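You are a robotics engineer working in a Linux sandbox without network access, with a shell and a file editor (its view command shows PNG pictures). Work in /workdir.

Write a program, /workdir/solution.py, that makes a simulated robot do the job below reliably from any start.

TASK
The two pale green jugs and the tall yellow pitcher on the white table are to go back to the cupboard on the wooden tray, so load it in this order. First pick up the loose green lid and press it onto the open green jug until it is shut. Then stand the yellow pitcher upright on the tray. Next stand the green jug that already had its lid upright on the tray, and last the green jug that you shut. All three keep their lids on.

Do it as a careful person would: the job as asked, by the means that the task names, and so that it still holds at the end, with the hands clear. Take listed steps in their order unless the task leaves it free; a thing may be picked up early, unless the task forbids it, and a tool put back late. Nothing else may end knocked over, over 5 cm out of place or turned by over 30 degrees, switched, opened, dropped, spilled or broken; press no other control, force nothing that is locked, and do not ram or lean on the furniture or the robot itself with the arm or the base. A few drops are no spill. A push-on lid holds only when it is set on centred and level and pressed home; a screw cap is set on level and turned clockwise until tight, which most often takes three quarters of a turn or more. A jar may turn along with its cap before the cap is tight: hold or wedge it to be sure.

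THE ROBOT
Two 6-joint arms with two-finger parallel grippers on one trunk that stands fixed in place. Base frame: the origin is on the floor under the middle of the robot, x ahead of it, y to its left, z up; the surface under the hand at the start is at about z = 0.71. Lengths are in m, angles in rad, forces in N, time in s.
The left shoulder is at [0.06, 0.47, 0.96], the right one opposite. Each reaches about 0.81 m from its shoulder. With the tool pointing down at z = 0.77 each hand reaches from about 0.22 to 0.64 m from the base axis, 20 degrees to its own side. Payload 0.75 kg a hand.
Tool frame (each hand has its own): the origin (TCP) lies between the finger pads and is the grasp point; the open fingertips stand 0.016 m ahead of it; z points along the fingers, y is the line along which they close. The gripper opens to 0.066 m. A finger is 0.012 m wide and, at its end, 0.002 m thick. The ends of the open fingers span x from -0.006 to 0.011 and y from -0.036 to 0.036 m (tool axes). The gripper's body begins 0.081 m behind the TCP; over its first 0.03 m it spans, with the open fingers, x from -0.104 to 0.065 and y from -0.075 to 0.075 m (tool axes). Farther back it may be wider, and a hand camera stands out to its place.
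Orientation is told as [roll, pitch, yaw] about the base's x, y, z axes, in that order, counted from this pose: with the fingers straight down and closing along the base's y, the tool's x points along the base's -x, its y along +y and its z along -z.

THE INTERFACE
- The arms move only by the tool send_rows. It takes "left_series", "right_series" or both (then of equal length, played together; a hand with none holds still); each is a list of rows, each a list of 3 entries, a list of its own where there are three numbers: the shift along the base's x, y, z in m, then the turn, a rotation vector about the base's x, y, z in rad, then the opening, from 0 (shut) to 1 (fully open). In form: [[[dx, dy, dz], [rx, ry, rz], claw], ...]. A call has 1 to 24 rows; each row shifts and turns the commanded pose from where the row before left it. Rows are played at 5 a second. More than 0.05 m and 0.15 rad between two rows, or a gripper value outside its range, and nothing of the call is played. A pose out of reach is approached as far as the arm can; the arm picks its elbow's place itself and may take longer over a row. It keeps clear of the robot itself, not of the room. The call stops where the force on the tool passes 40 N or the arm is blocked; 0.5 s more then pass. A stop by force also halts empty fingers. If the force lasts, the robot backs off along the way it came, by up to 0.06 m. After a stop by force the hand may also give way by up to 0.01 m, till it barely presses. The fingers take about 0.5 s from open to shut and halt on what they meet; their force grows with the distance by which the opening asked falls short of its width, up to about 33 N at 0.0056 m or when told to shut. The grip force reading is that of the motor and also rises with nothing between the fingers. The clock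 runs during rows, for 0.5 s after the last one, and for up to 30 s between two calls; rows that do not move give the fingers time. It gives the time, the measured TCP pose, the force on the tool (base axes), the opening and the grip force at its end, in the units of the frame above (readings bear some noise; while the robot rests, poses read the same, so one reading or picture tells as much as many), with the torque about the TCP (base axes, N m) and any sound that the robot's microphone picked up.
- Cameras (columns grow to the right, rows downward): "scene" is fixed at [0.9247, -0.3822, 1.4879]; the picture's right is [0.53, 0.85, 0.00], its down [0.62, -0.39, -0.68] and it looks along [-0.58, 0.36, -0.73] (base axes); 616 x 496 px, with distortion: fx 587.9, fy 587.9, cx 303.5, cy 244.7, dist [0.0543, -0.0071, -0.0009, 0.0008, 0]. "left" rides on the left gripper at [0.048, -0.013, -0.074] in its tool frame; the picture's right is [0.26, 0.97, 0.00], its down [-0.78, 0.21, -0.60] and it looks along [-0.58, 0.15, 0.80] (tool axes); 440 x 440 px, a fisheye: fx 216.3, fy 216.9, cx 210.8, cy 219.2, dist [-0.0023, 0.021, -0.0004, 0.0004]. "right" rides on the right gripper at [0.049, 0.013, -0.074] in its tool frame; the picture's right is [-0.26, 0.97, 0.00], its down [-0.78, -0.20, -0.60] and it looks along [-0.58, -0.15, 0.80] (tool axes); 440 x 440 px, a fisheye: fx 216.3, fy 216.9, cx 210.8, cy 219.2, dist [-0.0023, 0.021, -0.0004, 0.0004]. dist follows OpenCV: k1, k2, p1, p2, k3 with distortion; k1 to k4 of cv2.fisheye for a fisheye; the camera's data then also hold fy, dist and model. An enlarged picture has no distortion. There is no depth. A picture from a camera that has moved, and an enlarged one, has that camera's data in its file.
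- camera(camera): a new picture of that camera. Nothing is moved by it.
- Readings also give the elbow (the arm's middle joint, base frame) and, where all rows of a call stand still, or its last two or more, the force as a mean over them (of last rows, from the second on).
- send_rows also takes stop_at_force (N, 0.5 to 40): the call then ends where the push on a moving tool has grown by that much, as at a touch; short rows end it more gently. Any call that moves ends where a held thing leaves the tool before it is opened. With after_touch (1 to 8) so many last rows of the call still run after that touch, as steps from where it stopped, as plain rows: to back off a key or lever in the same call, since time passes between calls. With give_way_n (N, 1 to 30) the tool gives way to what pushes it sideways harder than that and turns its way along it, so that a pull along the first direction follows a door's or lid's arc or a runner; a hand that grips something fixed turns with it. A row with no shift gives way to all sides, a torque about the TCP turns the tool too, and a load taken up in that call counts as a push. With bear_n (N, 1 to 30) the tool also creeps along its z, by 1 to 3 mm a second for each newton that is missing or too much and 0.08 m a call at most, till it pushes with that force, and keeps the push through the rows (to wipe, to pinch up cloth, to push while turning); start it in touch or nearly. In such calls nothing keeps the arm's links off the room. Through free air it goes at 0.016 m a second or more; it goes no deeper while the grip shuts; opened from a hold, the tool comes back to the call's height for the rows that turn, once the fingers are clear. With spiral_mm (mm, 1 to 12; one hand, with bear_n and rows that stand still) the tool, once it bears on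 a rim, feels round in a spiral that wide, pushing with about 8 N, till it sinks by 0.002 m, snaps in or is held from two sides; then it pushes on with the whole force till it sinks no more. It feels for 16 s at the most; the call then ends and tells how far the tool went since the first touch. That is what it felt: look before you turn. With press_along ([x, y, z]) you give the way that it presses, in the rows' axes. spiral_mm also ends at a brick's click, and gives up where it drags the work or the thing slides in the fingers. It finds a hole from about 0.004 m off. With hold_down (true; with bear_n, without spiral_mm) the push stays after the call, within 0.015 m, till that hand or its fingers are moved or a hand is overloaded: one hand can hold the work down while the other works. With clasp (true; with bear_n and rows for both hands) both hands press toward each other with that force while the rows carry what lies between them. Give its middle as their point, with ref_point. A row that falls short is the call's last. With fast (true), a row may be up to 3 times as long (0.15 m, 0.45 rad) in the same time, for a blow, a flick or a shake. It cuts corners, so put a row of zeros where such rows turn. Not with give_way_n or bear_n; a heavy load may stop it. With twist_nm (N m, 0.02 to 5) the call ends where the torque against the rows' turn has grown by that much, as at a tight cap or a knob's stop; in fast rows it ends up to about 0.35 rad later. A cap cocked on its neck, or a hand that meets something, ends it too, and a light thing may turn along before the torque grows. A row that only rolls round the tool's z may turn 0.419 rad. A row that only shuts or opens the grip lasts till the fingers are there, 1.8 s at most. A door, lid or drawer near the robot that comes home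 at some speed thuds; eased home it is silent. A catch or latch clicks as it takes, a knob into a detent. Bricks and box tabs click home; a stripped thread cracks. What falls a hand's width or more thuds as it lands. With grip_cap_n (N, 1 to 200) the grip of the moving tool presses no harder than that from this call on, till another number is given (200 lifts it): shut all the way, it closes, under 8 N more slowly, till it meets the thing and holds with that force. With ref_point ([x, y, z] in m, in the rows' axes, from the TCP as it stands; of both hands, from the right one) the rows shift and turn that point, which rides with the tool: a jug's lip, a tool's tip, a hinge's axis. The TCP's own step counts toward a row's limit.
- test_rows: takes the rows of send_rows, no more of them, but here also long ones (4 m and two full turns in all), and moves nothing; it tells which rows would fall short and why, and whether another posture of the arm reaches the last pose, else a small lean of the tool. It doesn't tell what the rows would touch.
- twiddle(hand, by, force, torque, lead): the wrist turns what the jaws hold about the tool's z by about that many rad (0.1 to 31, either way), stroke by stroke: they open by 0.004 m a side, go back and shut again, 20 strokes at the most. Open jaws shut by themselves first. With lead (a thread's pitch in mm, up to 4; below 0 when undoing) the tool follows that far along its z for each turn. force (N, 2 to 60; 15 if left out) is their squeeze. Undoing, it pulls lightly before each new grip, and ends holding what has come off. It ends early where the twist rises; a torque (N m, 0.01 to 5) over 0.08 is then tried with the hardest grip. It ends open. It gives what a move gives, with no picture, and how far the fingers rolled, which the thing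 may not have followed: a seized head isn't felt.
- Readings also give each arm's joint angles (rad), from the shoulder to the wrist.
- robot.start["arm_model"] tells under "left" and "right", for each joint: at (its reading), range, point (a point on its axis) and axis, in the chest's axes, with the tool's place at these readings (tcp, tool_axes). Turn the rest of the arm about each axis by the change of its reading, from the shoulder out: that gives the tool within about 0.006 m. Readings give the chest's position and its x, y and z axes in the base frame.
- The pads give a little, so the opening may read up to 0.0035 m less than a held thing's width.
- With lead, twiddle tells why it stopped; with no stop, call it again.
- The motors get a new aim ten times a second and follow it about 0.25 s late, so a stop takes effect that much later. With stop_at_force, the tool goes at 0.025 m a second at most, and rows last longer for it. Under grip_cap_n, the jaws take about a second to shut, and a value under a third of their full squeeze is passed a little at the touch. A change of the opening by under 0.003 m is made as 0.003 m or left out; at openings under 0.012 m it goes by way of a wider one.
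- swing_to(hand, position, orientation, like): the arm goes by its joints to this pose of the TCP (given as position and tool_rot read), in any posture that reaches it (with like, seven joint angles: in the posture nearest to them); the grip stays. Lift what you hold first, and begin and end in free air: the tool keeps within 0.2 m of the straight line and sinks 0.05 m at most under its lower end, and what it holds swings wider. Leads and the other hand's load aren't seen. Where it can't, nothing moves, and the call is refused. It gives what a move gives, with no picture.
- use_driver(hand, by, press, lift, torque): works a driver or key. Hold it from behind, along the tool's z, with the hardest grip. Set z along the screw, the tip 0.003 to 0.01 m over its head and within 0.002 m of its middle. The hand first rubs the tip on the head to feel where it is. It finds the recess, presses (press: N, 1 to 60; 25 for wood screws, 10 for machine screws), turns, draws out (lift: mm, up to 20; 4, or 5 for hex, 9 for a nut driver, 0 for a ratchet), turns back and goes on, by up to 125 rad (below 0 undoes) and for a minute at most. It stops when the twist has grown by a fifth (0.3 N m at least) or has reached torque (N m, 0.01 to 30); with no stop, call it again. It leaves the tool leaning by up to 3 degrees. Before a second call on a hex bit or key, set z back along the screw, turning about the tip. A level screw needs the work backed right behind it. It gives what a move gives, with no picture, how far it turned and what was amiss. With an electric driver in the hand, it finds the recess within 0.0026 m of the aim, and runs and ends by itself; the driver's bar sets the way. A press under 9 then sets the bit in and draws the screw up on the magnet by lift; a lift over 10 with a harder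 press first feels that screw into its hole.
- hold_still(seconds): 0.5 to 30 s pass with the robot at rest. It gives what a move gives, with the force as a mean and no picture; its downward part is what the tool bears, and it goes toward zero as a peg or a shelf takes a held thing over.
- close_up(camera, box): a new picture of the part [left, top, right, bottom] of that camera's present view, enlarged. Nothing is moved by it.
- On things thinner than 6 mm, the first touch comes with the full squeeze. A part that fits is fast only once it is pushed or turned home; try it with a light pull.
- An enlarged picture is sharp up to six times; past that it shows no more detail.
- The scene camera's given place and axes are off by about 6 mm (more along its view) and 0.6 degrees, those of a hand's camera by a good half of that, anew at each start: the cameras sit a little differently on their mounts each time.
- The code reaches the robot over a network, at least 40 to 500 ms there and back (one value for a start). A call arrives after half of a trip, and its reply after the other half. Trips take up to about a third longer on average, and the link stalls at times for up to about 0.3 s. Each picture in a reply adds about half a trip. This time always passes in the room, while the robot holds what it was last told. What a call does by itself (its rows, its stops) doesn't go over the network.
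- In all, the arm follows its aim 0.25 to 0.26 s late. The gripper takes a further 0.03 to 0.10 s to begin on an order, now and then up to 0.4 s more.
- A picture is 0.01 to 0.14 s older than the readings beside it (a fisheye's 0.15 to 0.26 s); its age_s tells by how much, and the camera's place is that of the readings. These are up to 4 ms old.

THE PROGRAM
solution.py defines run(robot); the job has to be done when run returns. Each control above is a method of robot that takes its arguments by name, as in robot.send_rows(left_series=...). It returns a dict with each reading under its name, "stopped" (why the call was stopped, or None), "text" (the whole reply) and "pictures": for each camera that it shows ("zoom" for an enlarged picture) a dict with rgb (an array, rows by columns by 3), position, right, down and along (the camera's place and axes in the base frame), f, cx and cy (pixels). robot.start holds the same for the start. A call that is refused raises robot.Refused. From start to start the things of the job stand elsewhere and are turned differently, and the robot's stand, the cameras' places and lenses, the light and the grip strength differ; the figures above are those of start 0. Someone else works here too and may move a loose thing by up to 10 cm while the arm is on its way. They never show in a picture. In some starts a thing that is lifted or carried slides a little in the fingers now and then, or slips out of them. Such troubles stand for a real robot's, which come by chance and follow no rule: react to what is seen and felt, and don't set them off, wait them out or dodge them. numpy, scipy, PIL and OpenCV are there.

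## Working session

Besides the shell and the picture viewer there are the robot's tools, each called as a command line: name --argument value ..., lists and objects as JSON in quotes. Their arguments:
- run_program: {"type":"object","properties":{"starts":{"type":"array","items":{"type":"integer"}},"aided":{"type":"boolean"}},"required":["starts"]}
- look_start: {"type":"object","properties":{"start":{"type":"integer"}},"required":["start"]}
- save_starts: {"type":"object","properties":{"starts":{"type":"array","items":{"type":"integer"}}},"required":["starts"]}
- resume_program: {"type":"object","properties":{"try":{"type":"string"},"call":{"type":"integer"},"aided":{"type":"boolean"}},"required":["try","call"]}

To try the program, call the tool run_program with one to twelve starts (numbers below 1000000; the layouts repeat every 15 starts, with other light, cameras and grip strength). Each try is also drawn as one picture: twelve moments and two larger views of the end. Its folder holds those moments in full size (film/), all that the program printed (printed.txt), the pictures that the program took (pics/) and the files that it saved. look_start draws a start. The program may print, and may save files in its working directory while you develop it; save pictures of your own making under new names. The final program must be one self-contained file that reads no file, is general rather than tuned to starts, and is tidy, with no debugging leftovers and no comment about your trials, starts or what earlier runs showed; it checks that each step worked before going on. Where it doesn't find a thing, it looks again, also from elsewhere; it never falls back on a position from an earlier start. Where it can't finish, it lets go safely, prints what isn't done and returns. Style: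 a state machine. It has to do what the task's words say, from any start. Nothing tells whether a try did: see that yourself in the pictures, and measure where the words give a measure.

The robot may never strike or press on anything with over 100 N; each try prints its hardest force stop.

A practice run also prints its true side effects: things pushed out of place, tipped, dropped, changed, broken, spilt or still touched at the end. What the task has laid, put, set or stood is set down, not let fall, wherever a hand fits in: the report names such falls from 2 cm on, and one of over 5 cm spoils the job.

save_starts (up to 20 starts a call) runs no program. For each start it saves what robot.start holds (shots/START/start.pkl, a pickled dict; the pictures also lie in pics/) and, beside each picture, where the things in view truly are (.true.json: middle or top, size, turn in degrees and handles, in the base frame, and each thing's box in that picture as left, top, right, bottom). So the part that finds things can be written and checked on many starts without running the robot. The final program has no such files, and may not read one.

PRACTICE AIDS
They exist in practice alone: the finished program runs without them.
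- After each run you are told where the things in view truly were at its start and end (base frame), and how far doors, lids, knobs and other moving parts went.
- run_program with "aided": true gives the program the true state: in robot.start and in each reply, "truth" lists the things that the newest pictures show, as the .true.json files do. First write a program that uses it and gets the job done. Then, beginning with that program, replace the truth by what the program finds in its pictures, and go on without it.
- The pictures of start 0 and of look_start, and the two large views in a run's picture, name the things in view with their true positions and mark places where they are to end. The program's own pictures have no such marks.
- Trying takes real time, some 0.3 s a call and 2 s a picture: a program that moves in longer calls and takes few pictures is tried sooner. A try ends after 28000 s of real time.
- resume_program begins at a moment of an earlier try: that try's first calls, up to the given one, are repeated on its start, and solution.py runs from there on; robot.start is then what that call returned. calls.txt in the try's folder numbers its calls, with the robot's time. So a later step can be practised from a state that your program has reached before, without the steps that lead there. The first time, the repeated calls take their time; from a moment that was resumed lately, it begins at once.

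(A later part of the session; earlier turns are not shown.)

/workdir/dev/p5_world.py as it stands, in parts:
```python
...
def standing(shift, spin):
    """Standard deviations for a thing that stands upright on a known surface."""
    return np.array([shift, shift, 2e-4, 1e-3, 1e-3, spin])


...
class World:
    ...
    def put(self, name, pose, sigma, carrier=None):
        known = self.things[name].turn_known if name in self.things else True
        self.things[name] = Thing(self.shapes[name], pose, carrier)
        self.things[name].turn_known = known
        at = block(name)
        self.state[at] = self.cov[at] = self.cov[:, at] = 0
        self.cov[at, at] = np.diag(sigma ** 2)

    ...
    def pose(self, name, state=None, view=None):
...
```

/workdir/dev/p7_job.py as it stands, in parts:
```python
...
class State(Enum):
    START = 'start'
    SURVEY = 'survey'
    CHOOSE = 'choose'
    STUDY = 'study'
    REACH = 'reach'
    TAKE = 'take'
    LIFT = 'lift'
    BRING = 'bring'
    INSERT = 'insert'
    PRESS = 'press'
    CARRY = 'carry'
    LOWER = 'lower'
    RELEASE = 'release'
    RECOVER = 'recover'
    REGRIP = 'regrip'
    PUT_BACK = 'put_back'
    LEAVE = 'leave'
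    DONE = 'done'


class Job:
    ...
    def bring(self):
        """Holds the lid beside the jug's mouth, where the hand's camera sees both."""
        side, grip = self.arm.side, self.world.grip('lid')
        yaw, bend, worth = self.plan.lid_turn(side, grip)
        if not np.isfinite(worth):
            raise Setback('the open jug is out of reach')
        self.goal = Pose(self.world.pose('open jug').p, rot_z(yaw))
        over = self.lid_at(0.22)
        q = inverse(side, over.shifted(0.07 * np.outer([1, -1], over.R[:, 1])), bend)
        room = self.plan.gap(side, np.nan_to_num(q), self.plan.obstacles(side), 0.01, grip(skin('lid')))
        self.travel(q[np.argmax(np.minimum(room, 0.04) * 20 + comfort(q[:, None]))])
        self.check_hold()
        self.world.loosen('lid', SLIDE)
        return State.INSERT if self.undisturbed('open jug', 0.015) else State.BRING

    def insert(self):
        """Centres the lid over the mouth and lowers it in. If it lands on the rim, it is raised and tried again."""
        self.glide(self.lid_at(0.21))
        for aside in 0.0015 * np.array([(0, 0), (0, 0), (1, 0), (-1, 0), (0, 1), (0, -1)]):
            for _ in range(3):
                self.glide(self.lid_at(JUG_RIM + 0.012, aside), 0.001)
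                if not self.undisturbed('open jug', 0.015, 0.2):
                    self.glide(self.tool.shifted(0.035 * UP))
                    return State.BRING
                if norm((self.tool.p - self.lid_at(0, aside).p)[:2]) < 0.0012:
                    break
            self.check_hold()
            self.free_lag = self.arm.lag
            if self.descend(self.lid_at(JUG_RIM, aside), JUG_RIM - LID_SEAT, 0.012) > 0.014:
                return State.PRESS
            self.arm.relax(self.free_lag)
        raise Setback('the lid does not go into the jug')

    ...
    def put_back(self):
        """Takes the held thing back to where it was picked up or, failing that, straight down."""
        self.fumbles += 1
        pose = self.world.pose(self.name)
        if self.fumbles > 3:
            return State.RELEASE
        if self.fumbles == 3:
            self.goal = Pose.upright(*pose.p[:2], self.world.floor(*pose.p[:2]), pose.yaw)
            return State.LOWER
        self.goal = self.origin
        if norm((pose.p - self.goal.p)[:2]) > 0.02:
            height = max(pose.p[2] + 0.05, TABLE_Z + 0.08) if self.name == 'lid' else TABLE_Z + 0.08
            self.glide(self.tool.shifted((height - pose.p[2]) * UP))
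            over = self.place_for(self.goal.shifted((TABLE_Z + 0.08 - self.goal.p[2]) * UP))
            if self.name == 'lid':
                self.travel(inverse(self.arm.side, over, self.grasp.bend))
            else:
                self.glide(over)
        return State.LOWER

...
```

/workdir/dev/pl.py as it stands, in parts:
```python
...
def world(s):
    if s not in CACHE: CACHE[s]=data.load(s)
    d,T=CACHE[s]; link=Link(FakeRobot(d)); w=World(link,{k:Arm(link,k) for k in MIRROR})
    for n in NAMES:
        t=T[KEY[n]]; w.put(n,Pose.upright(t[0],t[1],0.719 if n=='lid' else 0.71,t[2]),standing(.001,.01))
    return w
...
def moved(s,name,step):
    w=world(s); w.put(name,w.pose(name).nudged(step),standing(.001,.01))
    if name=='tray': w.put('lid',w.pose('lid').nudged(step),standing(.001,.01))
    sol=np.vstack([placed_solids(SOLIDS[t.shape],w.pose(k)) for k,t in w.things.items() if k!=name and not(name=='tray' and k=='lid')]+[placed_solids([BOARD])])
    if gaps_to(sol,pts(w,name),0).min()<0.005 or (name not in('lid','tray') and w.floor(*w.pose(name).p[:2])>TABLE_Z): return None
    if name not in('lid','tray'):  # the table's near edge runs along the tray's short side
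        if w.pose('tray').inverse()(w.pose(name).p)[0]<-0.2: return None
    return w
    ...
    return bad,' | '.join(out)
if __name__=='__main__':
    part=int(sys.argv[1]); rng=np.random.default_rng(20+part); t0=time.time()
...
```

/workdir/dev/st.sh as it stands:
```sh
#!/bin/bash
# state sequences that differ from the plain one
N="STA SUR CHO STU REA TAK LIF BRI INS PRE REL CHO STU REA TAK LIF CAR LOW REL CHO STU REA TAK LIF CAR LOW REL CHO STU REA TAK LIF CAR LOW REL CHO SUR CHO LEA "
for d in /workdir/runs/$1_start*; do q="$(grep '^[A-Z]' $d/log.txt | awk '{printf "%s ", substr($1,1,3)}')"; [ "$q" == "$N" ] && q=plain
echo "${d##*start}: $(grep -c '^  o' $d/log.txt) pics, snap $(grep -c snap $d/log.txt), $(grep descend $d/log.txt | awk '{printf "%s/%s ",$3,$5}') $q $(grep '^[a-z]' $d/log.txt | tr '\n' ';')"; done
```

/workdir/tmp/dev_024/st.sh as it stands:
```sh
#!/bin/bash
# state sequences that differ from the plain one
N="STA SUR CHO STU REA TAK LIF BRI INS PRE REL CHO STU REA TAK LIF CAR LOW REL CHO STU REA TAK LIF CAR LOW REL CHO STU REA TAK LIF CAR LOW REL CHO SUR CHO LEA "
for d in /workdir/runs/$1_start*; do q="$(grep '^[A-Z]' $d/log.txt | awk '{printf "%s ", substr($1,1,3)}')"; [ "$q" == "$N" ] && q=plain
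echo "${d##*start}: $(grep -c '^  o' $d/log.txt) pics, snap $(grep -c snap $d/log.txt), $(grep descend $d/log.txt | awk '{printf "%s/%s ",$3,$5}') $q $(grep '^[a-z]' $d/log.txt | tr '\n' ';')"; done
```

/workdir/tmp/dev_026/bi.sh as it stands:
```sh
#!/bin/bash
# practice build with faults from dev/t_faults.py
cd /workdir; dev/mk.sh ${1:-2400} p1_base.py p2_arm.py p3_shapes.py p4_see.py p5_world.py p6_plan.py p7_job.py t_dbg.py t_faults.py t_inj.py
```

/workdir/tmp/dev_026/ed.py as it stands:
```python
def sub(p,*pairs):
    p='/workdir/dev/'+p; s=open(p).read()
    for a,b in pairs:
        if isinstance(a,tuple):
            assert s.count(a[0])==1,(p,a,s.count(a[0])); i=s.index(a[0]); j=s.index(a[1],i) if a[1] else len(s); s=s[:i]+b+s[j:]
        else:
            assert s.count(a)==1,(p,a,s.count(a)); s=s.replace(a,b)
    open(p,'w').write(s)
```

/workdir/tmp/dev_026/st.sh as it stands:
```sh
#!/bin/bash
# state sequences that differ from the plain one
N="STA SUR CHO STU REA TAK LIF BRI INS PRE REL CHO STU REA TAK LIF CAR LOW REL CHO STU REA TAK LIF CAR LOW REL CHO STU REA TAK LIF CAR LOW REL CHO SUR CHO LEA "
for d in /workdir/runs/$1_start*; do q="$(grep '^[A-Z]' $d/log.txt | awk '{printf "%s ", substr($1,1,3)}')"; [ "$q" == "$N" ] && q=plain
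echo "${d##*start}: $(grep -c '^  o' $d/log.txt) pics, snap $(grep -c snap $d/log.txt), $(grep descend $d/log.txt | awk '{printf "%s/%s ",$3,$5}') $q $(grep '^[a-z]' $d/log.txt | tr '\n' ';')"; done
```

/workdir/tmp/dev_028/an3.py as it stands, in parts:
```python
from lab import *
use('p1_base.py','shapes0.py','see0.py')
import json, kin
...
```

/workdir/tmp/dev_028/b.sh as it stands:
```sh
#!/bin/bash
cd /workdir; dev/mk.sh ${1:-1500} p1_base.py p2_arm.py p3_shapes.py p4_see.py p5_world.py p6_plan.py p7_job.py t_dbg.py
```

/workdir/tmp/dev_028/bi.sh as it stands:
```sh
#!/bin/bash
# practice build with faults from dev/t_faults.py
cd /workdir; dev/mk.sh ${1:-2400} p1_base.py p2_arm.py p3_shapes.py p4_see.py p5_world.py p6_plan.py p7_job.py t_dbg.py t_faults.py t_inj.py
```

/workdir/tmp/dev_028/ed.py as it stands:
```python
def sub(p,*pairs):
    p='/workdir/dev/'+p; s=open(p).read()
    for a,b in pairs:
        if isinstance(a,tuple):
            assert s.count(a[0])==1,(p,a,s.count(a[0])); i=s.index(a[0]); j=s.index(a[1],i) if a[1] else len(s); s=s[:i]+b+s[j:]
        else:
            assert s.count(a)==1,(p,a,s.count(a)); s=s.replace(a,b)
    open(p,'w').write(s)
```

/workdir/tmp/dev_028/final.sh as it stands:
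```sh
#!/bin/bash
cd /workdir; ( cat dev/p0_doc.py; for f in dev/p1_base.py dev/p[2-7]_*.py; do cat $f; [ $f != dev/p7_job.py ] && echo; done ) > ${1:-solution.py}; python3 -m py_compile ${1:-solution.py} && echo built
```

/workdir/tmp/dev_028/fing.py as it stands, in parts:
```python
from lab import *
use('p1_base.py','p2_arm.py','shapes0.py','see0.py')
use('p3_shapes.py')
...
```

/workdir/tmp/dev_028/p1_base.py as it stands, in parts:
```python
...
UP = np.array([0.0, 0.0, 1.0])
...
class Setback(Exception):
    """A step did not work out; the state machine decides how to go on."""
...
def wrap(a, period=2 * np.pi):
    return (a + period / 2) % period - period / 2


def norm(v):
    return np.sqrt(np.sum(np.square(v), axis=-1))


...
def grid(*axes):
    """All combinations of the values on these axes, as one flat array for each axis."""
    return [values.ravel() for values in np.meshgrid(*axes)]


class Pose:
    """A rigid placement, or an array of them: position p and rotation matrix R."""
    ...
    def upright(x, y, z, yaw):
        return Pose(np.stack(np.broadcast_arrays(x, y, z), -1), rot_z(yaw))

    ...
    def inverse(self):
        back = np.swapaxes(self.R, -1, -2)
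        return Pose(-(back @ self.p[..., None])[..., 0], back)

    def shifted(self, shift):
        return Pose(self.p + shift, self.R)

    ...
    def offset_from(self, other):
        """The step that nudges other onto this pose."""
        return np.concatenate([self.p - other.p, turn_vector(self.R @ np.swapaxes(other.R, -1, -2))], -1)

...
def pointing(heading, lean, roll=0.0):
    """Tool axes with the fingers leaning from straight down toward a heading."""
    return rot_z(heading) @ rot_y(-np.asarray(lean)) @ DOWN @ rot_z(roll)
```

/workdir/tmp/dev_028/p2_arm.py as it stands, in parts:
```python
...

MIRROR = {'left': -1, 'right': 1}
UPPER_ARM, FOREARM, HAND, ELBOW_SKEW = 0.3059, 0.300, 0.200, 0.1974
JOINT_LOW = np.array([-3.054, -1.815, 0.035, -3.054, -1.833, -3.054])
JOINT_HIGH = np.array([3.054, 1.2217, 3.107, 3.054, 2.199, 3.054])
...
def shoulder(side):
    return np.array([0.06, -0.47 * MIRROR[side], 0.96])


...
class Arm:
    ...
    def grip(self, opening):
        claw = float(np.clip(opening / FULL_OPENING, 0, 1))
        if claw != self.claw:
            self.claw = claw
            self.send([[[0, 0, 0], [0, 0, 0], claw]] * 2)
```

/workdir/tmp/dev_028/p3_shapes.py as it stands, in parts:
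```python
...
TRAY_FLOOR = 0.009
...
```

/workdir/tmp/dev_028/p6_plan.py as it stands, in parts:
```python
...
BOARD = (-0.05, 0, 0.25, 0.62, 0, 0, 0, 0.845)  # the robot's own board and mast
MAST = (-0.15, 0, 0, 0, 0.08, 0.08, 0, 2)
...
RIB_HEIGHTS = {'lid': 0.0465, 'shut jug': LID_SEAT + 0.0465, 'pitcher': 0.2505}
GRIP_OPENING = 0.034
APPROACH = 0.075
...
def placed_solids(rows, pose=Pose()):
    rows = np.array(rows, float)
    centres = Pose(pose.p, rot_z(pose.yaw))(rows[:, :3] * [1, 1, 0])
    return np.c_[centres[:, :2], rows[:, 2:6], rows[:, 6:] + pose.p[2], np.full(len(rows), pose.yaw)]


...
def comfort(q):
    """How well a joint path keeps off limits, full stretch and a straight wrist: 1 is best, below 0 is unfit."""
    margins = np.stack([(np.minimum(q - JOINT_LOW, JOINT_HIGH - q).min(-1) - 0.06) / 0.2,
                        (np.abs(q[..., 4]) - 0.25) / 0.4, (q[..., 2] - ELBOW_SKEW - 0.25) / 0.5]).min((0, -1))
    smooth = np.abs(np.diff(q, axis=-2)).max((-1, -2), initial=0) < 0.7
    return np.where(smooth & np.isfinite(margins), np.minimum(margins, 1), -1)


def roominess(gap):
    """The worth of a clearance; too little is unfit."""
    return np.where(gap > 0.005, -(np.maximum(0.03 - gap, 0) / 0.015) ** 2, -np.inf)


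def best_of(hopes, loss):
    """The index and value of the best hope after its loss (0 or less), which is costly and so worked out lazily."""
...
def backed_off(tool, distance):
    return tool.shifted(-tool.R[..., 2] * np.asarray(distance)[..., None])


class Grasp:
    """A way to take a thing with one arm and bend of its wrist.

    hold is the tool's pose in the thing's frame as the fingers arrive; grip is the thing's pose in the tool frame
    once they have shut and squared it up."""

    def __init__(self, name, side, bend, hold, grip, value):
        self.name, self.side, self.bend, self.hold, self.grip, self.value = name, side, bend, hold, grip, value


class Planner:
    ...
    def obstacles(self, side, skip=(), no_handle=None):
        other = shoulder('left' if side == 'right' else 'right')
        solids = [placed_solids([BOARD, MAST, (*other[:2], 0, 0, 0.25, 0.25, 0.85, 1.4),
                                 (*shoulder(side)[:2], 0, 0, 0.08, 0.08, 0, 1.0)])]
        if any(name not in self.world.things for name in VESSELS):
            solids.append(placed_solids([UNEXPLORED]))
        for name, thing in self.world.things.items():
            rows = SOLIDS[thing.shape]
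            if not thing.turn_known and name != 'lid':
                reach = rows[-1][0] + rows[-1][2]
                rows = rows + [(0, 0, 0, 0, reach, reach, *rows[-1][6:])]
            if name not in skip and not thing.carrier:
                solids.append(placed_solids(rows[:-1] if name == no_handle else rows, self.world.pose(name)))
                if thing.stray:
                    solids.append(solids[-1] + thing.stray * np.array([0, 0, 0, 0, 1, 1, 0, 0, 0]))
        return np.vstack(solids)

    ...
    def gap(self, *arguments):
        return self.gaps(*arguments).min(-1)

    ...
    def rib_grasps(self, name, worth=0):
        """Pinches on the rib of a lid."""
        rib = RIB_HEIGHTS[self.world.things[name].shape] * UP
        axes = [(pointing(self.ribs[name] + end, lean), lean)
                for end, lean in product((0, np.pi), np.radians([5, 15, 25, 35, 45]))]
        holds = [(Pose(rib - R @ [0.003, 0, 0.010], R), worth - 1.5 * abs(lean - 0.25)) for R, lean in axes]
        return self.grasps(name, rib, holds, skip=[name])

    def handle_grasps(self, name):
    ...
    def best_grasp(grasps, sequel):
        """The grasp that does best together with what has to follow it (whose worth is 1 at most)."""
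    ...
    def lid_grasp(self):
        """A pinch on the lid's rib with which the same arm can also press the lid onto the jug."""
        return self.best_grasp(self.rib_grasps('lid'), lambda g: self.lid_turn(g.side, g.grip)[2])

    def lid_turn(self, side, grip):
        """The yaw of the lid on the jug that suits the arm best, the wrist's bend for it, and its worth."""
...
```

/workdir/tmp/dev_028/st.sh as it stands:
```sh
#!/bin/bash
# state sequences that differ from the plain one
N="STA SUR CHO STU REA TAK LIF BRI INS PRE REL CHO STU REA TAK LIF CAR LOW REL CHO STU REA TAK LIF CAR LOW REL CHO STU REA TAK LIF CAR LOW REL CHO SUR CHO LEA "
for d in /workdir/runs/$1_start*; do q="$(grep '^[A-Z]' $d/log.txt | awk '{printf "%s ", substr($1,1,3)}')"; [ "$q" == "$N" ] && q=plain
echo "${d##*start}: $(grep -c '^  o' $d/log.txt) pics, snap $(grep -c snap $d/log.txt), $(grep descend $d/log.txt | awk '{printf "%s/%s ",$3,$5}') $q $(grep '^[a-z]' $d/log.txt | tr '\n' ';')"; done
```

```bash
cd /workdir; grep -h RIB tmp/pl[01].txt | cut -c1-175; echo; python3 - <<'E'
import re
for f in ('tmp/pl0.txt','tmp/pl1.txt'):
    for l in open(f):
        v=[sum(map(float,m)) for m in re.findall(r'v(-?[\d.]+)/(-?[\d.]+)',l)]
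        if v[0]<-1.5: print(l[:80])
E
```

```text
ok  11 lid 0.028,0.029,-0.284 lid l+1 l25 s0 v0.7/0.4 | p r-1 h l80 s0 v-1.0/0.1 | l l+1 RIB l45 s0 v-3.8/0.4 | o l+1 h l70 s11 v-0.7/0.7
ok  11 lid -0.043,-0.005,-0.113 lid l+1 l25 s0 v0.5/0.4 | p r-1 h l80 s0 v-1.0/0.1 | l l+1 RIB l45 s0 v-3.8/0.4 | o l+1 h l70 s11 v-0.7/0.7
ok  2 pitcher -0.058,-0.011,-0.225 lid l+1 l45 s11 v-1.8/0.6 | p r+1 RIB l35 s0 v-3.7/-1.3 | l l-1 h l80 s0 v-0.7/-0.3 | o l+1 h l70 s11 v-0.7/0.7
ok  6 open_jug -0.094,-0.019,0.263 lid r+1 l15 s0 v0.9/1.0 | p r+1 h l80 s0 v0.2/0.3 | l l+1 h l80 s0 v-0.0/0.5 | o r+1 RIB l15 s0 v-3.0/0.1
ok  11 pitcher -0.011,-0.065,-0.226 lid l+1 l25 s0 v0.7/0.4 | p r-1 h l80 s0 v-0.4/0.0 | l l+1 RIB l45 s0 v-3.8/0.4 | o l+1 h l70 s11 v-0.7/0.7
ok  11 lidded_jug 0.054,0.002,-0.144 lid l+1 l25 s0 v0.7/0.4 | p r-1 h l80 s0 v-1.0/0.1 | l l+1 RIB l45 s0 v-4.1/0.3 | o l+1 h l70 s11 v-0.7/0.7
ok  13 pitcher -0.037,-0.055,-0.350 lid r+1 l15 s0 v1.0/1.0 | p r+1 RIB l45 s0 v-3.8/-2.3 | l l+1 h l70 s11 v-0.3/0.5 | o r+1 h l80 s0 v-0.0/0.5
ok  11 lid 0.029,0.056,0.089 lid l+1 l25 s0 v0.5/0.4 | p r-1 h l80 s0 v-1.0/0.1 | l l+1 RIB l45 s0 v-3.8/0.4 | o l+1 h l70 s11 v-0.7/0.7
ok  11 pitcher 0.033,-0.038,-0.321 lid l+1 l25 s0 v0.7/0.4 | p r+1 h l35 s-23 v-2.4/-0.0 | l l+1 RIB l45 s0 v-3.8/0.4 | o l+1 h l70 s11 v-0.7/0.7
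ok  0 pitcher -0.034,-0.035,-0.191 lid r+1 l15 s0 v0.9/1.0 | p r+1 RIB l45 s0 v-3.8/-1.6 | l l+1 h l50 s23 v-1.7/0.3 | o r+1 h l80 s0 v-0.0/0.5
ok  11 lidded_jug 0.047,0.061,0.294 lid l+1 l25 s0 v0.7/0.4 | p r-1 h l80 s0 v-1.0/0.1 | l l+1 RIB l45 s-11 v-4.8/0.3 | o l+1 h l70 s11 v-0.7/0.7
ok  11 lid -0.012,-0.070,0.125 lid l+1 l35 s0 v0.1/1.0 | p r-1 h l80 s0 v-1.0/0.1 | l l+1 RIB l45 s0 v-3.8/0.4 | o l+1 h l70 s11 v-0.7/0.7
```

```bash
cd /workdir/dev; export OMP_NUM_THREADS=1; cat > pl2.py <<'E'
from pl import *
def lidv(w):
    P=Planner(w)
    try:
        g=P.lid_grasp(); return '%s%4.1f'%(g.side[0],g.value+P.lid_turn(g.side,g.grip)[2])
    except Setback: return 'FAIL '
name=['open jug','lid'][int(sys.argv[1])]
for s in (2,7,11,5,1,0):
    print(name,'layout',s,'as is',lidv(world(s)))
    for r,dy in((0.06,0),(0.1,0))+(((0.08,-.35),(0.08,.35)) if name=='lid' else ()):
        o=[]
        for a in np.radians(np.arange(0,360,30)):
            w=moved(s,name,np.array([r*np.cos(a),r*np.sin(a),0,0,0,dy])); o.append('  -  ' if w is None else lidv(w))
        print('  r',r,'%5.2f'%dy,' '.join(o),flush=True)
E
(timeout 550 python3 pl2.py 0 > ../tmp/pl0.txt 2>&1 &  timeout 550 python3 pl2.py 1 > ../tmp/pl1.txt 2>&1; wait); cat ../tmp/pl[01].txt
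```

```text
open jug layout 2 as is l-1.2
  r 0.06  0.00   -     -     -     -   l 1.0 l 1.0 l 0.7 l-1.1 FAIL  FAIL    -     -  
  r 0.1  0.00   -     -     -     -   l 0.8   -     -     -   FAIL  FAIL    -     -  
open jug layout 7 as is l 1.2
  r 0.06  0.00   -     -     -     -   l 1.7   -     -     -   l 0.2 l-0.4   -     -  
  r 0.1  0.00   -     -     -     -     -     -     -     -     -   FAIL    -     -  
open jug layout 11 as is l 1.1
  r 0.06  0.00   -     -     -     -     -     -     -     -     -   l-1.4   -     -  
  r 0.1  0.00   -     -     -     -     -     -     -     -     -   FAIL    -     -  
open jug layout 5 as is r 2.0
  r 0.06  0.00   -     -     -     -     -   r 2.0 r 2.0 r 2.0 r 2.0 r 2.0 r 2.0   -  
  r 0.1  0.00   -     -     -     -     -     -   r 2.0 r 2.0 r 2.0 r 2.0 r 2.0   -  
open jug layout 1 as is r 2.0
  r 0.06  0.00   -     -     -     -     -   r 2.0 r 2.0 r 2.0 r 2.0 r 2.0 r 2.0   -  
  r 0.1  0.00   -     -     -     -     -     -   r 2.0 r 2.0 r 2.0 r 2.0 r 2.0   -  
open jug layout 0 as is r 1.8
  r 0.06  0.00   -     -     -     -     -   r 1.8 r 1.9 r 1.8 r 1.9 r 1.8 r 1.8   -  
  r 0.1  0.00   -     -     -     -     -     -     -   r 1.8 r 1.8 r 1.9 r 1.9   -  
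lid layout 2 as is l-1.2
  r 0.06  0.00 l-0.1 l-0.7 l-1.9 l-3.0 l-2.6 l-2.8 r-0.9 r 0.2 r 0.2 l-0.1 r-2.1 FAIL 
  r 0.1  0.00   -     -     -     -     -     -     -     -     -     -   r-1.6 FAIL 
  r 0.08 -0.35 FAIL    -     -   l-1.0   -     -   r 1.3   -     -   r-0.5 FAIL  FAIL 
  r 0.08  0.35 FAIL    -     -   l-2.1   -     -   r 1.0   -     -   r 1.3 r-0.5 r-2.9
lid layout 7 as is l 1.2
  r 0.06  0.00 l 0.9 l 1.2 l 1.1 l 0.9 l 0.7 l 0.7 l 0.9 l 1.1 l 1.2 l 0.9 l 1.0 l 1.0
  r 0.1  0.00   -     -     -     -     -     -     -     -     -     -   l-0.3 l-0.3
  r 0.08 -0.35 l 0.8   -     -   l 1.1   -     -   l 0.9   -     -   l 1.0 l 0.4 l 0.1
  r 0.08  0.35 l 1.0   -     -   l 0.9   -     -   l 1.1   -     -   r 1.0 l 0.1 l 0.4
lid layout 11 as is l 1.1
  r 0.06  0.00 l 0.9 l 1.2 l 1.0 l 0.8 l 0.7 l 0.7 l 0.8 l 1.0 l 1.2 l 0.9 l 1.0 l 1.0
  r 0.1  0.00   -     -     -     -     -     -     -     -     -     -   l-0.3 l-0.3
  r 0.08 -0.35 l 0.8   -     -   l 1.0   -     -   r 1.2   -     -   l 1.0 l 0.4 l 0.1
  r 0.08  0.35 l 1.0   -     -   l 0.8   -     -   l 1.0   -     -   r 1.3 l 0.1 l 0.1
lid layout 5 as is r 2.0
  r 0.06  0.00 r 2.0 r 2.0 r 2.0 r 2.0 r 2.0 r 2.0 r 2.0 r 2.0 r 2.0 r 2.0 r 2.0 r 2.0
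  r 0.1  0.00 r 1.9 r 1.4   -     -     -     -     -     -     -     -     -   r 2.0
  r 0.08 -0.35 r 2.0 r 1.6   -     -     -     -     -     -     -     -     -   r 2.0
  r 0.08  0.35 r 2.0 r 2.0   -     -     -     -     -     -     -     -     -   r 2.0
lid layout 1 as is r 2.0
  r 0.06  0.00 r 2.0 r 2.0 r 2.0 r 2.0 r 2.0 r 2.0 r 2.0 r 2.0 r 2.0 r 2.0 r 2.0 r 2.0
  r 0.1  0.00 r 1.7 r 1.2   -     -     -     -     -     -     -     -     -   r 2.0
  r 0.08 -0.35 r 1.8 r 1.1   -     -     -     -     -     -     -     -     -   r 2.0
  r 0.08  0.35 r 2.0 r 1.9   -     -     -     -     -     -     -     -     -   r 2.0
lid layout 0 as is r 1.8
  r 0.06  0.00 r 0.9 r 0.2 r-0.2 r 0.2 r 0.9 r 1.9 r 2.0 r 2.0 r 2.0 r 2.0 r 2.0 r 1.7
  r 0.1  0.00 r 0.1 r-1.1   -     -     -     -     -     -     -     -     -   r 1.4
  r 0.08 -0.35 r-0.8 r-1.9   -     -     -     -     -     -     -     -     -   r 1.1
  r 0.08  0.35 r 1.1 r 0.5   -     -     -     -     -     -     -     -     -   r 1.8
```

```bash
cd /workdir; export OMP_NUM_THREADS=1; python3 - <<'E'
import sys
sys.path.insert(0,'dev')
from ed import sub
sub('p1_base.py' if 'MIRROR = ' in open('dev/p1_base.py').read() else 'p2_arm.py',
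("MIRROR = {'left': -1, 'right': 1}\n","MIRROR = {'left': -1, 'right': 1}\nOTHER = {'left': 'right', 'right': 'left'}\n"))
sub('p6_plan.py',
("""        other = shoulder('left' if side == 'right' else 'right')
        solids = [placed_solids([BOARD, MAST, (*other[:2], 0, 0, 0.25, 0.25, 0.85, 1.4),
""","""        solids = [placed_solids([BOARD, MAST, (*shoulder(OTHER[side])[:2], 0, 0, 0.25, 0.25, 0.85, 1.4),
"""),
('''class Grasp:
''','''def pinch(shape, heading, lean):
    """The tool's pose, in a thing's frame, that pinches the rib of its lid."""
    R = pointing(heading, lean)
    return Pose(RIB_HEIGHTS[shape] * UP - R @ [0.003, 0, 0.010], R)


class Grasp:
'''),
("""        rib = RIB_HEIGHTS[self.world.things[name].shape] * UP
        axes = [(pointing(self.ribs[name] + end, lean), lean)
                for end, lean in product((0, np.pi), np.radians([5, 15, 25, 35, 45]))]
        holds = [(Pose(rib - R @ [0.003, 0, 0.010], R), worth - 1.5 * abs(lean - 0.25)) for R, lean in axes]
        return self.grasps(name, rib, holds, skip=[name])
""","""        shape = self.world.things[name].shape
        holds = [(pinch(shape, self.ribs[name] + end, lean), worth - 1.5 * abs(lean - 0.25))
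                 for end, lean in product((0, np.pi), np.radians([5, 15, 25, 35, 45]))]
        return self.grasps(name, RIB_HEIGHTS[shape] * UP, holds, skip=[name])
"""),
('''        """A pinch on the lid's rib with which the same arm can also press the lid onto the jug."""
        return self.best_grasp(self.rib_grasps('lid'), lambda g: self.lid_turn(g.side, g.grip)[2])
''','''        """A pinch on the lid's rib with which the arm can press the lid onto the jug or, failing that, pass it on."""
        grasps = self.rib_grasps('lid')
        try:
            return self.best_grasp(grasps, lambda g: self.lid_turn(g.side, g.grip)[2])
        except Setback:
            return self.best_grasp(grasps, lambda g: self.lid_relay(g.side, g.bend, g.grip)[1])

    def lid_relay(self, side, bend, grip):
        """Where on the tray this arm can lay the lid for the other one to press it onto the jug, and the worth."""
        other, lean = OTHER[side], 0.45
        x, y, yaw, end = grid(np.linspace(-0.1, 0.1, 7), np.linspace(-0.045, 0.045, 3),
                              np.radians(np.arange(0, 360, 15)), [0, np.pi])
        places = self.world.pose('tray') @ Pose.upright(x, y, TRAY_FLOOR, yaw)
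        paths = {}
        for s, b, hold in (side, bend, grip.inverse()), (other, 1, pinch('lid', end, lean)):
            tools = backed_off((places @ hold)[:, None], APPROACH * np.array([0, 0, 0.5, 1]))
            paths[s] = inverse(s, tools.shifted(np.outer([0.07, 0, 0, 0], UP)), b)
        ease = np.minimum(comfort(paths[side]), comfort(paths[other]))
        index, value = best_of(np.where(ease > 0, ease, -np.inf), lambda batch: sum(
            roominess(self.gap(s, q[batch], self.obstacles(s, ['lid']), GRIP_OPENING).min(1)) for s, q in paths.items()))
        if index is None or not np.isfinite(self.lid_turn(other, pinch('lid', 0, lean).inverse())[2]):
            return None, -np.inf
        return places[index], value
'''))
sub('p7_job.py',
("""        if not np.isfinite(worth):
            raise Setback('the open jug is out of reach')
""","""        if not np.isfinite(worth):
            return State.PASS_ON
"""),
("    BRING = 'bring'\n","    BRING = 'bring'\n    PASS_ON = 'pass_on'\n"),
('''    def insert(self):
''','''    def pass_on(self):
        """This arm does not reach the jug, so it lays the lid down where the other one can take it."""
        place, _ = self.plan.lid_relay(self.arm.side, self.grasp.bend, self.world.grip('lid'))
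        if place is None:
            raise Setback('the open jug is out of reach')
        self.origin = place
        return State.PUT_BACK

    def insert(self):
'''),
("""        if norm((pose.p - self.goal.p)[:2]) > 0.02:
""","""        if norm(pose.offset_from(self.goal) * [1, 1, 0, 0, 0, 0.1]) > 0.02:
"""))
E
awk 'length>120{print FILENAME": "FNR}' dev/p[1-7]_*.py
cd dev; cat > pl3.py <<'E'
from pl import *
def lidv(w):
    P=Planner(w)
    try:
        t=time.time(); g=P.lid_grasp(); v=P.lid_turn(g.side,g.grip)[2]
        if np.isfinite(v): return '%s%4.1f'%(g.side[0],g.value+v)
        p,v=P.lid_relay(g.side,g.bend,g.grip); e=w.pose('tray').inverse()@p; o='[%s%4.1f relay %.1f (%.2f %.2f %.0f) %.1fs -> '%(g.side[0],g.value,v,e.p[0],e.p[1],np.degrees(wrap(p.yaw-w.pose('lid').yaw)),time.time()-t)
        w.put('lid',p,standing(.001,.01)); g=P.lid_grasp()
        return o+'%s l%.0f %.1f/%.1f]'%(g.side[0],lean(g),g.value,P.lid_turn(g.side,g.grip)[2])
    except Setback: return 'FAIL '
if __name__=='__main__':
  for s in (2,7,11):
    for r in(0.06,0.1):
        for a in np.radians([210,240,255,270,285]):
            w=moved(s,'open jug',np.array([r*np.cos(a),r*np.sin(a),0,0,0,0]))
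            if w: print(s,r,np.degrees(a).round(),lidv(w),flush=True)
E
python3 pl3.py
```

```text
dev/p6_plan.py: 263
2 0.06 210.0 l-1.1
2 0.06 240.0 [l 0.1 relay 0.7 (-0.10 -0.04 -45) 0.1s -> r l25 0.7/0.7]
2 0.06 255.0 [l 0.1 relay 0.7 (-0.10 -0.04 -45) 0.1s -> r l25 0.7/0.7]
2 0.06 270.0 [l 0.1 relay 0.7 (-0.10 -0.04 -45) 0.1s -> r l25 0.7/0.7]
2 0.1 240.0 [l 0.1 relay 0.7 (-0.10 -0.04 -45) 0.1s -> r l25 0.7/0.7]
2 0.1 255.0 [l 0.1 relay 0.7 (-0.10 -0.04 -45) 0.1s -> r l25 0.7/0.7]
2 0.1 270.0 [l 0.1 relay 0.7 (-0.10 -0.04 -45) 0.1s -> r l25 0.7/0.7]
7 0.06 240.0 l 0.2
7 0.06 255.0 l-0.1
7 0.06 270.0 l-0.4
7 0.1 255.0 l-1.7
7 0.1 270.0 [l 0.8 relay 1.0 (-0.10 -0.04 -60) 0.1s -> r l25 0.7/0.7]
11 0.06 255.0 l-0.2
11 0.06 270.0 l-1.4
11 0.1 255.0 l-1.8
11 0.1 270.0 [l 0.7 relay 1.0 (-0.10 -0.04 -60) 0.1s -> r l15 0.7/1.0]
```

```bash
cd /workdir; export OMP_NUM_THREADS=1; python3 - <<'E'
import sys
sys.path.insert(0,'dev')
from ed import sub
sub('p6_plan.py',
("""        paths = {}
        for s, b, hold in (side, bend, grip.inverse()), (other, 1, pinch('lid', end, lean)):
            tools = backed_off((places @ hold)[:, None], APPROACH * np.array([0, 0, 0.5, 1]))
            paths[s] = inverse(s, tools.shifted(np.outer([0.07, 0, 0, 0], UP)), b)
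        ease = np.minimum(comfort(paths[side]), comfort(paths[other]))
        index, value = best_of(np.where(ease > 0, ease, -np.inf), lambda batch: sum(
            roominess(self.gap(s, q[batch], self.obstacles(s, ['lid']), GRIP_OPENING).min(1)) for s, q in paths.items()))
""","""        back, up = APPROACH * np.array([0, 0, 0.5, 1]), np.outer([0.07, 0, 0, 0], UP)
        lay = inverse(side, backed_off((places @ grip.inverse())[:, None], back).shifted(up), bend)
        take = inverse(other, backed_off((places @ pinch('lid', end, lean))[:, None], back).shifted(up), 1)
        ease = np.minimum(comfort(lay), comfort(take))

        def loss(batch):
            return sum(roominess(self.gap(s, q[batch], self.obstacles(s, skip=['lid']), GRIP_OPENING).min(1))
                       for s, q in ((side, lay), (other, take)))

        index, value = best_of(np.where(ease > 0, ease, -np.inf), loss)
"""))
E
awk 'length>120{print FILENAME": "FNR}' dev/p[1-7]_*.py
cd dev; cat > pl4.py <<'E'
from pl3 import *
import pl,rp
if len(sys.argv)>1:
    exec(compile(open('p6_plan.py').read().replace('[5, 15, 25, 35, 45]',sys.argv[1]),'p6','exec'),rp.__dict__)
    import pl3; pl3.Planner=rp.Planner
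for s in (2,):
    print(lidv(world(s)))
    for r,dy in((0.06,0),(0.1,0),(0.08,-.35),(0.08,.35)):
        for a in np.radians([0,300,315,330,345]):
            w=moved(s,'lid',np.array([r*np.cos(a),r*np.sin(a),0,0,0,dy]))
            if w: print(s,r,dy,np.degrees(a).round(),lidv(w),flush=True)
E
python3 pl4.py > ../tmp/a.txt & python3 pl4.py "[5, 15, 25, 35, 45, 55]" > ../tmp/b.txt; wait; paste -d'|' ../tmp/a.txt ../tmp/b.txt | cut -c1-200
```

```text
l-1.2|l-1.2
2 0.06 0 0.0 l-0.1|2 0.06 0 0.0 l-0.1
2 0.06 0 300.0 r-2.1|2 0.06 0 300.0 r-2.1
2 0.06 0 315.0 FAIL |2 0.06 0 315.0 FAIL 
2 0.06 0 330.0 FAIL |2 0.06 0 330.0 FAIL 
2 0.06 0 345.0 FAIL |2 0.06 0 345.0 l-1.7
2 0.1 0 300.0 r-1.6|2 0.1 0 300.0 r-1.6
2 0.1 0 315.0 FAIL |2 0.1 0 315.0 FAIL 
2 0.1 0 330.0 FAIL |2 0.1 0 330.0 FAIL 
2 0.1 0 345.0 FAIL |2 0.1 0 345.0 FAIL 
2 0.08 -0.35 0.0 FAIL |2 0.08 -0.35 0.0 FAIL 
2 0.08 -0.35 300.0 FAIL |2 0.08 -0.35 300.0 FAIL 
2 0.08 -0.35 315.0 FAIL |2 0.08 -0.35 315.0 FAIL 
2 0.08 -0.35 330.0 FAIL |2 0.08 -0.35 330.0 FAIL 
2 0.08 -0.35 345.0 FAIL |2 0.08 -0.35 345.0 FAIL 
2 0.08 0.35 0.0 FAIL |2 0.08 0.35 0.0 FAIL 
2 0.08 0.35 300.0 r-0.5|2 0.08 0.35 300.0 r-0.5
2 0.08 0.35 315.0 r-1.4|2 0.08 0.35 315.0 r-1.4
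2 0.08 0.35 330.0 r-2.9|2 0.08 0.35 330.0 r-2.9
2 0.08 0.35 345.0 FAIL |2 0.08 0.35 345.0 FAIL 
```

```bash
cd /workdir/dev; export OMP_NUM_THREADS=1; sed -i "s/replace('\[5, 15, 25, 35, 45\]',sys.argv\[1\])/replace('-0.55, 0.55)',sys.argv[1])/" pl4.py; python3 pl4.py "-0.55, 0.55, -0.75, 0.75)" > ../tmp/a.txt & python3 pl4.py "-0.55, 0.55, -0.75, 0.75, -0.95, 0.95)" > ../tmp/b.txt; wait; paste -d'|' ../tmp/a.txt ../tmp/b.txt | cut -c1-200
```

```text
l-1.2|l-1.2
2 0.06 0 0.0 l-0.1|2 0.06 0 0.0 l-0.1
2 0.06 0 300.0 r-2.1|2 0.06 0 300.0 r-2.1
2 0.06 0 315.0 r-2.8|2 0.06 0 315.0 r-2.8
2 0.06 0 330.0 r-3.8|2 0.06 0 330.0 r-3.6
2 0.06 0 345.0 FAIL |2 0.06 0 345.0 r-4.5
2 0.1 0 300.0 r-1.6|2 0.1 0 300.0 r-1.6
2 0.1 0 315.0 r-2.8|2 0.1 0 315.0 r-2.8
2 0.1 0 330.0 FAIL |2 0.1 0 330.0 r-4.1
2 0.1 0 345.0 FAIL |2 0.1 0 345.0 FAIL 
2 0.08 -0.35 0.0 FAIL |2 0.08 -0.35 0.0 FAIL 
2 0.08 -0.35 300.0 FAIL |2 0.08 -0.35 300.0 r-3.3
2 0.08 -0.35 315.0 FAIL |2 0.08 -0.35 315.0 r-4.6
2 0.08 -0.35 330.0 FAIL |2 0.08 -0.35 330.0 FAIL 
2 0.08 -0.35 345.0 FAIL |2 0.08 -0.35 345.0 FAIL 
2 0.08 0.35 0.0 FAIL |2 0.08 0.35 0.0 r-4.4
2 0.08 0.35 300.0 r-0.5|2 0.08 0.35 300.0 r-0.5
2 0.08 0.35 315.0 r-1.4|2 0.08 0.35 315.0 r-1.4
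2 0.08 0.35 330.0 r-2.7|2 0.08 0.35 330.0 r-2.7
2 0.08 0.35 345.0 r-3.4|2 0.08 0.35 345.0 r-3.4
```

```bash
cd /workdir; cat >> dev/t_inj.py <<'E'
_lt=Planner.lid_turn
def _lt2(self,side,grip):
    if any(x['kind']=='far' and x['side']==side for x in FAULTS): return 0,1,-np.inf
    return _lt(self,side,grip)
Planner.lid_turn=_lt2
E
cat > dev/t_faults.py <<'E'
def mv(state,step,things,by,blind=0): return dict(kind='move',state=state,step=step,things=things.split(','),by=by,blind=blind)
def sl(state,step,open_,**k): return dict(kind='slip',state=state,step=step,open=open_,**k)
far=lambda s:dict(kind='far',side=s)
INJ={
3002:[mv('bring','lid','open jug',(-0.05,-0.06,0.3)),mv('take','pitcher','pitcher',(0.05,-0.04,0.0)),mv('lower','open jug','lidded jug',(-0.04,-0.03,0.0))],
3017:[far('left')],3007:[far('left')],3011:[far('left')],
}
E
dev/bi.sh
```

```text
built
```

run_program --starts '[3002,3017,3007,3011]' --aided true

```text
start 3002: the program ran to its end; ended at 521 s after 259 calls; force stops 3, the hardest at 40 N; side effects: none; picture: runs/031_start3002/film.png
truly, at the start (base frame, m): jug middle [0.338, -0.14, 0.797], turned -135.0 degrees; pitcher middle [0.493, -0.281, 0.826], turned -135.0 degrees; tray top [0.578, -0.055, 0.719], turned -45.0 degrees; jug middle [0.661, 0.242, 0.797], turned -34.0 degrees; pitcher lid middle [0.508, -0.295, 0.938], turned -135.0 degrees; jug lid middle [0.536, -0.013, 0.745], turned -135.0 degrees
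truly, at the end (base frame, m): jug middle [0.338, -0.14, 0.797], turned -135.0 degrees; pitcher middle [0.493, -0.281, 0.826], turned -135.0 degrees; tray top [0.578, -0.055, 0.719], turned -45.0 degrees; jug middle [0.661, 0.242, 0.797], turned -34.0 degrees; pitcher lid middle [0.508, -0.295, 0.938], turned -135.0 degrees; jug lid middle [0.355, -0.184, 0.909], turned -155.0 degrees
lower: the left arm was stopped: stopped in row 10 (left hand): the force on the tool passed its limit at 40 N (the readings are from after the stop); the commanded pose is now the measured one
release: the lid does not stand where it was left
survey: could not make out the lid
survey: the right arm was stopped: stopped in row 7 (right hand): the force on the tool passed its limit at 40 N (the readings are from after the stop); the commanded pose is now the measured one
Not done: press the loose lid onto the open jug
Not done: stand the pitcher on the tray
Not done: stand the jug that had its lid on the tray
Not done: stand the jug that was open on the tray

start 3017: the program ran to its end; ended at 503 s after 370 calls; force stops 1, the hardest at 40 N; side effects: none; picture: runs/031_start3017/film.png
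truly, at the start (base frame, m): jug middle [0.338, -0.14, 0.797], turned -135.0 degrees; pitcher middle [0.493, -0.281, 0.826], turned -135.0 degrees; tray top [0.578, -0.055, 0.719], turned -45.0 degrees; jug middle [0.662, 0.242, 0.797], turned -34.0 degrees; pitcher lid middle [0.508, -0.296, 0.938], turned -135.0 degrees; jug lid middle [0.536, -0.013, 0.745], turned -135.0 degrees; jug lid middle [0.672, 0.258, 0.882], turned -34.0 degrees; wooden tray middle [0.578, -0.055, 0.741], turned -45.0 degrees
truly, at the end (base frame, m): jug middle [0.441, 0.0, 0.806], turned -127.0 degrees; pitcher middle [0.604, -0.156, 0.835], turned -75.0 degrees; tray top [0.578, -0.055, 0.719], turned -45.0 degrees; jug middle [0.597, -0.011, 0.806], turned -35.0 degrees
bring: the right arm was stopped: stopped in row 5 (right hand): the force on the tool passed its limit at 40 N (the readings are from after the stop); the commanded pose is now the measured one

start 3007: the program ran to its end; ended at 430 s after 318 calls; force stops 0; side effects: none; picture: runs/031_start3007/film.png
truly, at the start (base frame, m): jug middle [0.302, -0.095, 0.797], turned -135.0 degrees; pitcher middle [0.456, -0.235, 0.826], turned -135.0 degrees; tray top [0.542, -0.01, 0.719], turned -45.0 degrees; jug middle [0.611, 0.333, 0.797], turned 129.0 degrees; pitcher lid middle [0.471, -0.25, 0.938], turned -135.0 degrees; jug lid middle [0.499, 0.033, 0.745], turned -135.0 degrees; jug lid middle [0.596, 0.32, 0.882], turned 129.0 degrees; wooden tray middle [0.542, -0.01, 0.741], turned -45.0 degrees
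truly, at the end (base frame, m): jug middle [0.404, 0.043, 0.806], turned -124.0 degrees; pitcher middle [0.563, -0.113, 0.835], turned -75.0 degrees; tray top [0.542, -0.01, 0.719], turned -45.0 degrees; jug middle [0.582, 0.061, 0.806], turned 125.0 degrees

start 3011: the program ran to its end; ended at 433 s after 318 calls; force stops 0; side effects: none; picture: runs/031_start3011/film.png
truly, at the start (base frame, m): jug middle [0.296, -0.101, 0.797], turned -135.0 degrees; pitcher middle [0.45, -0.241, 0.826], turned -135.0 degrees; tray top [0.536, -0.015, 0.719], turned -45.0 degrees; jug middle [0.692, 0.332, 0.797], turned 111.0 degrees; pitcher lid middle [0.465, -0.256, 0.938], turned -135.0 degrees; jug lid middle [0.494, 0.027, 0.745], turned -135.0 degrees; wooden tray middle [0.536, -0.015, 0.741], turned -45.0 degrees; jug lid middle [0.674, 0.325, 0.882], turned 111.0 degrees
truly, at the end (base frame, m): jug middle [0.395, 0.035, 0.806], turned -123.0 degrees; pitcher middle [0.563, -0.123, 0.835], turned -75.0 degrees; tray top [0.536, -0.015, 0.719], turned -45.0 degrees; jug middle [0.582, 0.041, 0.806], turned 89.0 degrees
```

```bash
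cd /workdir; dev/st.sh 031; grep -h "grasp " runs/031_start3002/log.txt
```

```text
3002: 154 pics, snap 0,  STA SUR CHO STU REA TAK LIF BRI BRI REC PUT REC PUT REC PUT LOW REC PUT REL REC SUR REC SUR REC LEA Not Not Not Not  bring: the left arm was stopped: stopped in row 5 (left hand): the force on the tool passed its limit at 40 N (the readings are from after the stop); the commanded pose is now the measured one;put_back: a pose is out of reach;put_back: a pose is out of reach;lower: the left arm was stopped: stopped in row 10 (left hand): the force on the tool passed its limit at 40 N (the readings are from after the stop); the commanded pose is now the measured one;release: the lid does not stand where it was left;survey: could not make out the lid;survey: the right arm was stopped: stopped in row 7 (right hand): the force on the tool passed its limit at 40 N (the readings are from after the stop); the commanded pose is now the measured one;
3007: 137 pics, snap 1, 0.4/6.4 25.3/2.5 1.4/7.1 1.3/10.4 3.1/7.8  STA SUR CHO STU REA TAK LIF BRI PAS PUT LOW REL CHO STU REA TAK LIF BRI INS PRE REL CHO STU REA TAK LIF CAR LOW REL CHO STU REA TAK LIF CAR LOW REL CHO STU REA TAK LIF CAR LOW REL CHO SUR CHO LEA  
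3011: 133 pics, snap 1, 0.3/7.7 25.4/3.3 5.1/7.9 1.3/6.7 0.4/6.8  STA SUR CHO STU REA TAK LIF BRI PAS PUT LOW REL CHO STU REA TAK LIF BRI INS PRE REL CHO STU REA TAK LIF CAR LOW REL CHO STU REA TAK LIF CAR LOW REL CHO STU REA TAK LIF CAR LOW REL CHO SUR CHO LEA  
3017: 158 pics, snap 1, 0.2/5.6 -2.1/5.1 25.0/0.3 0.0/10.6 -0.6/6.0 1.0/10.0  STA SUR CHO STU REA TAK LIF BRI PAS PUT LOW REL CHO STU REA TAK LIF BRI REC PUT LOW REL CHO STU REA TAK LIF BRI INS PRE REL CHO STU REA TAK LIF CAR LOW REL CHO STU REA TAK LIF CAR LOW REL CHO STU REA TAK LIF CAR LOW REL CHO SUR CHO LEA  bring: the right arm was stopped: stopped in row 5 (right hand): the force on the tool passed its limit at 40 N (the readings are from after the stop); the commanded pose is now the measured one;
   grasp left 1 lean 35 d skew 0 rib v 0.0
   grasp left 1 lean 45 d skew -11 rib v -1.8
```

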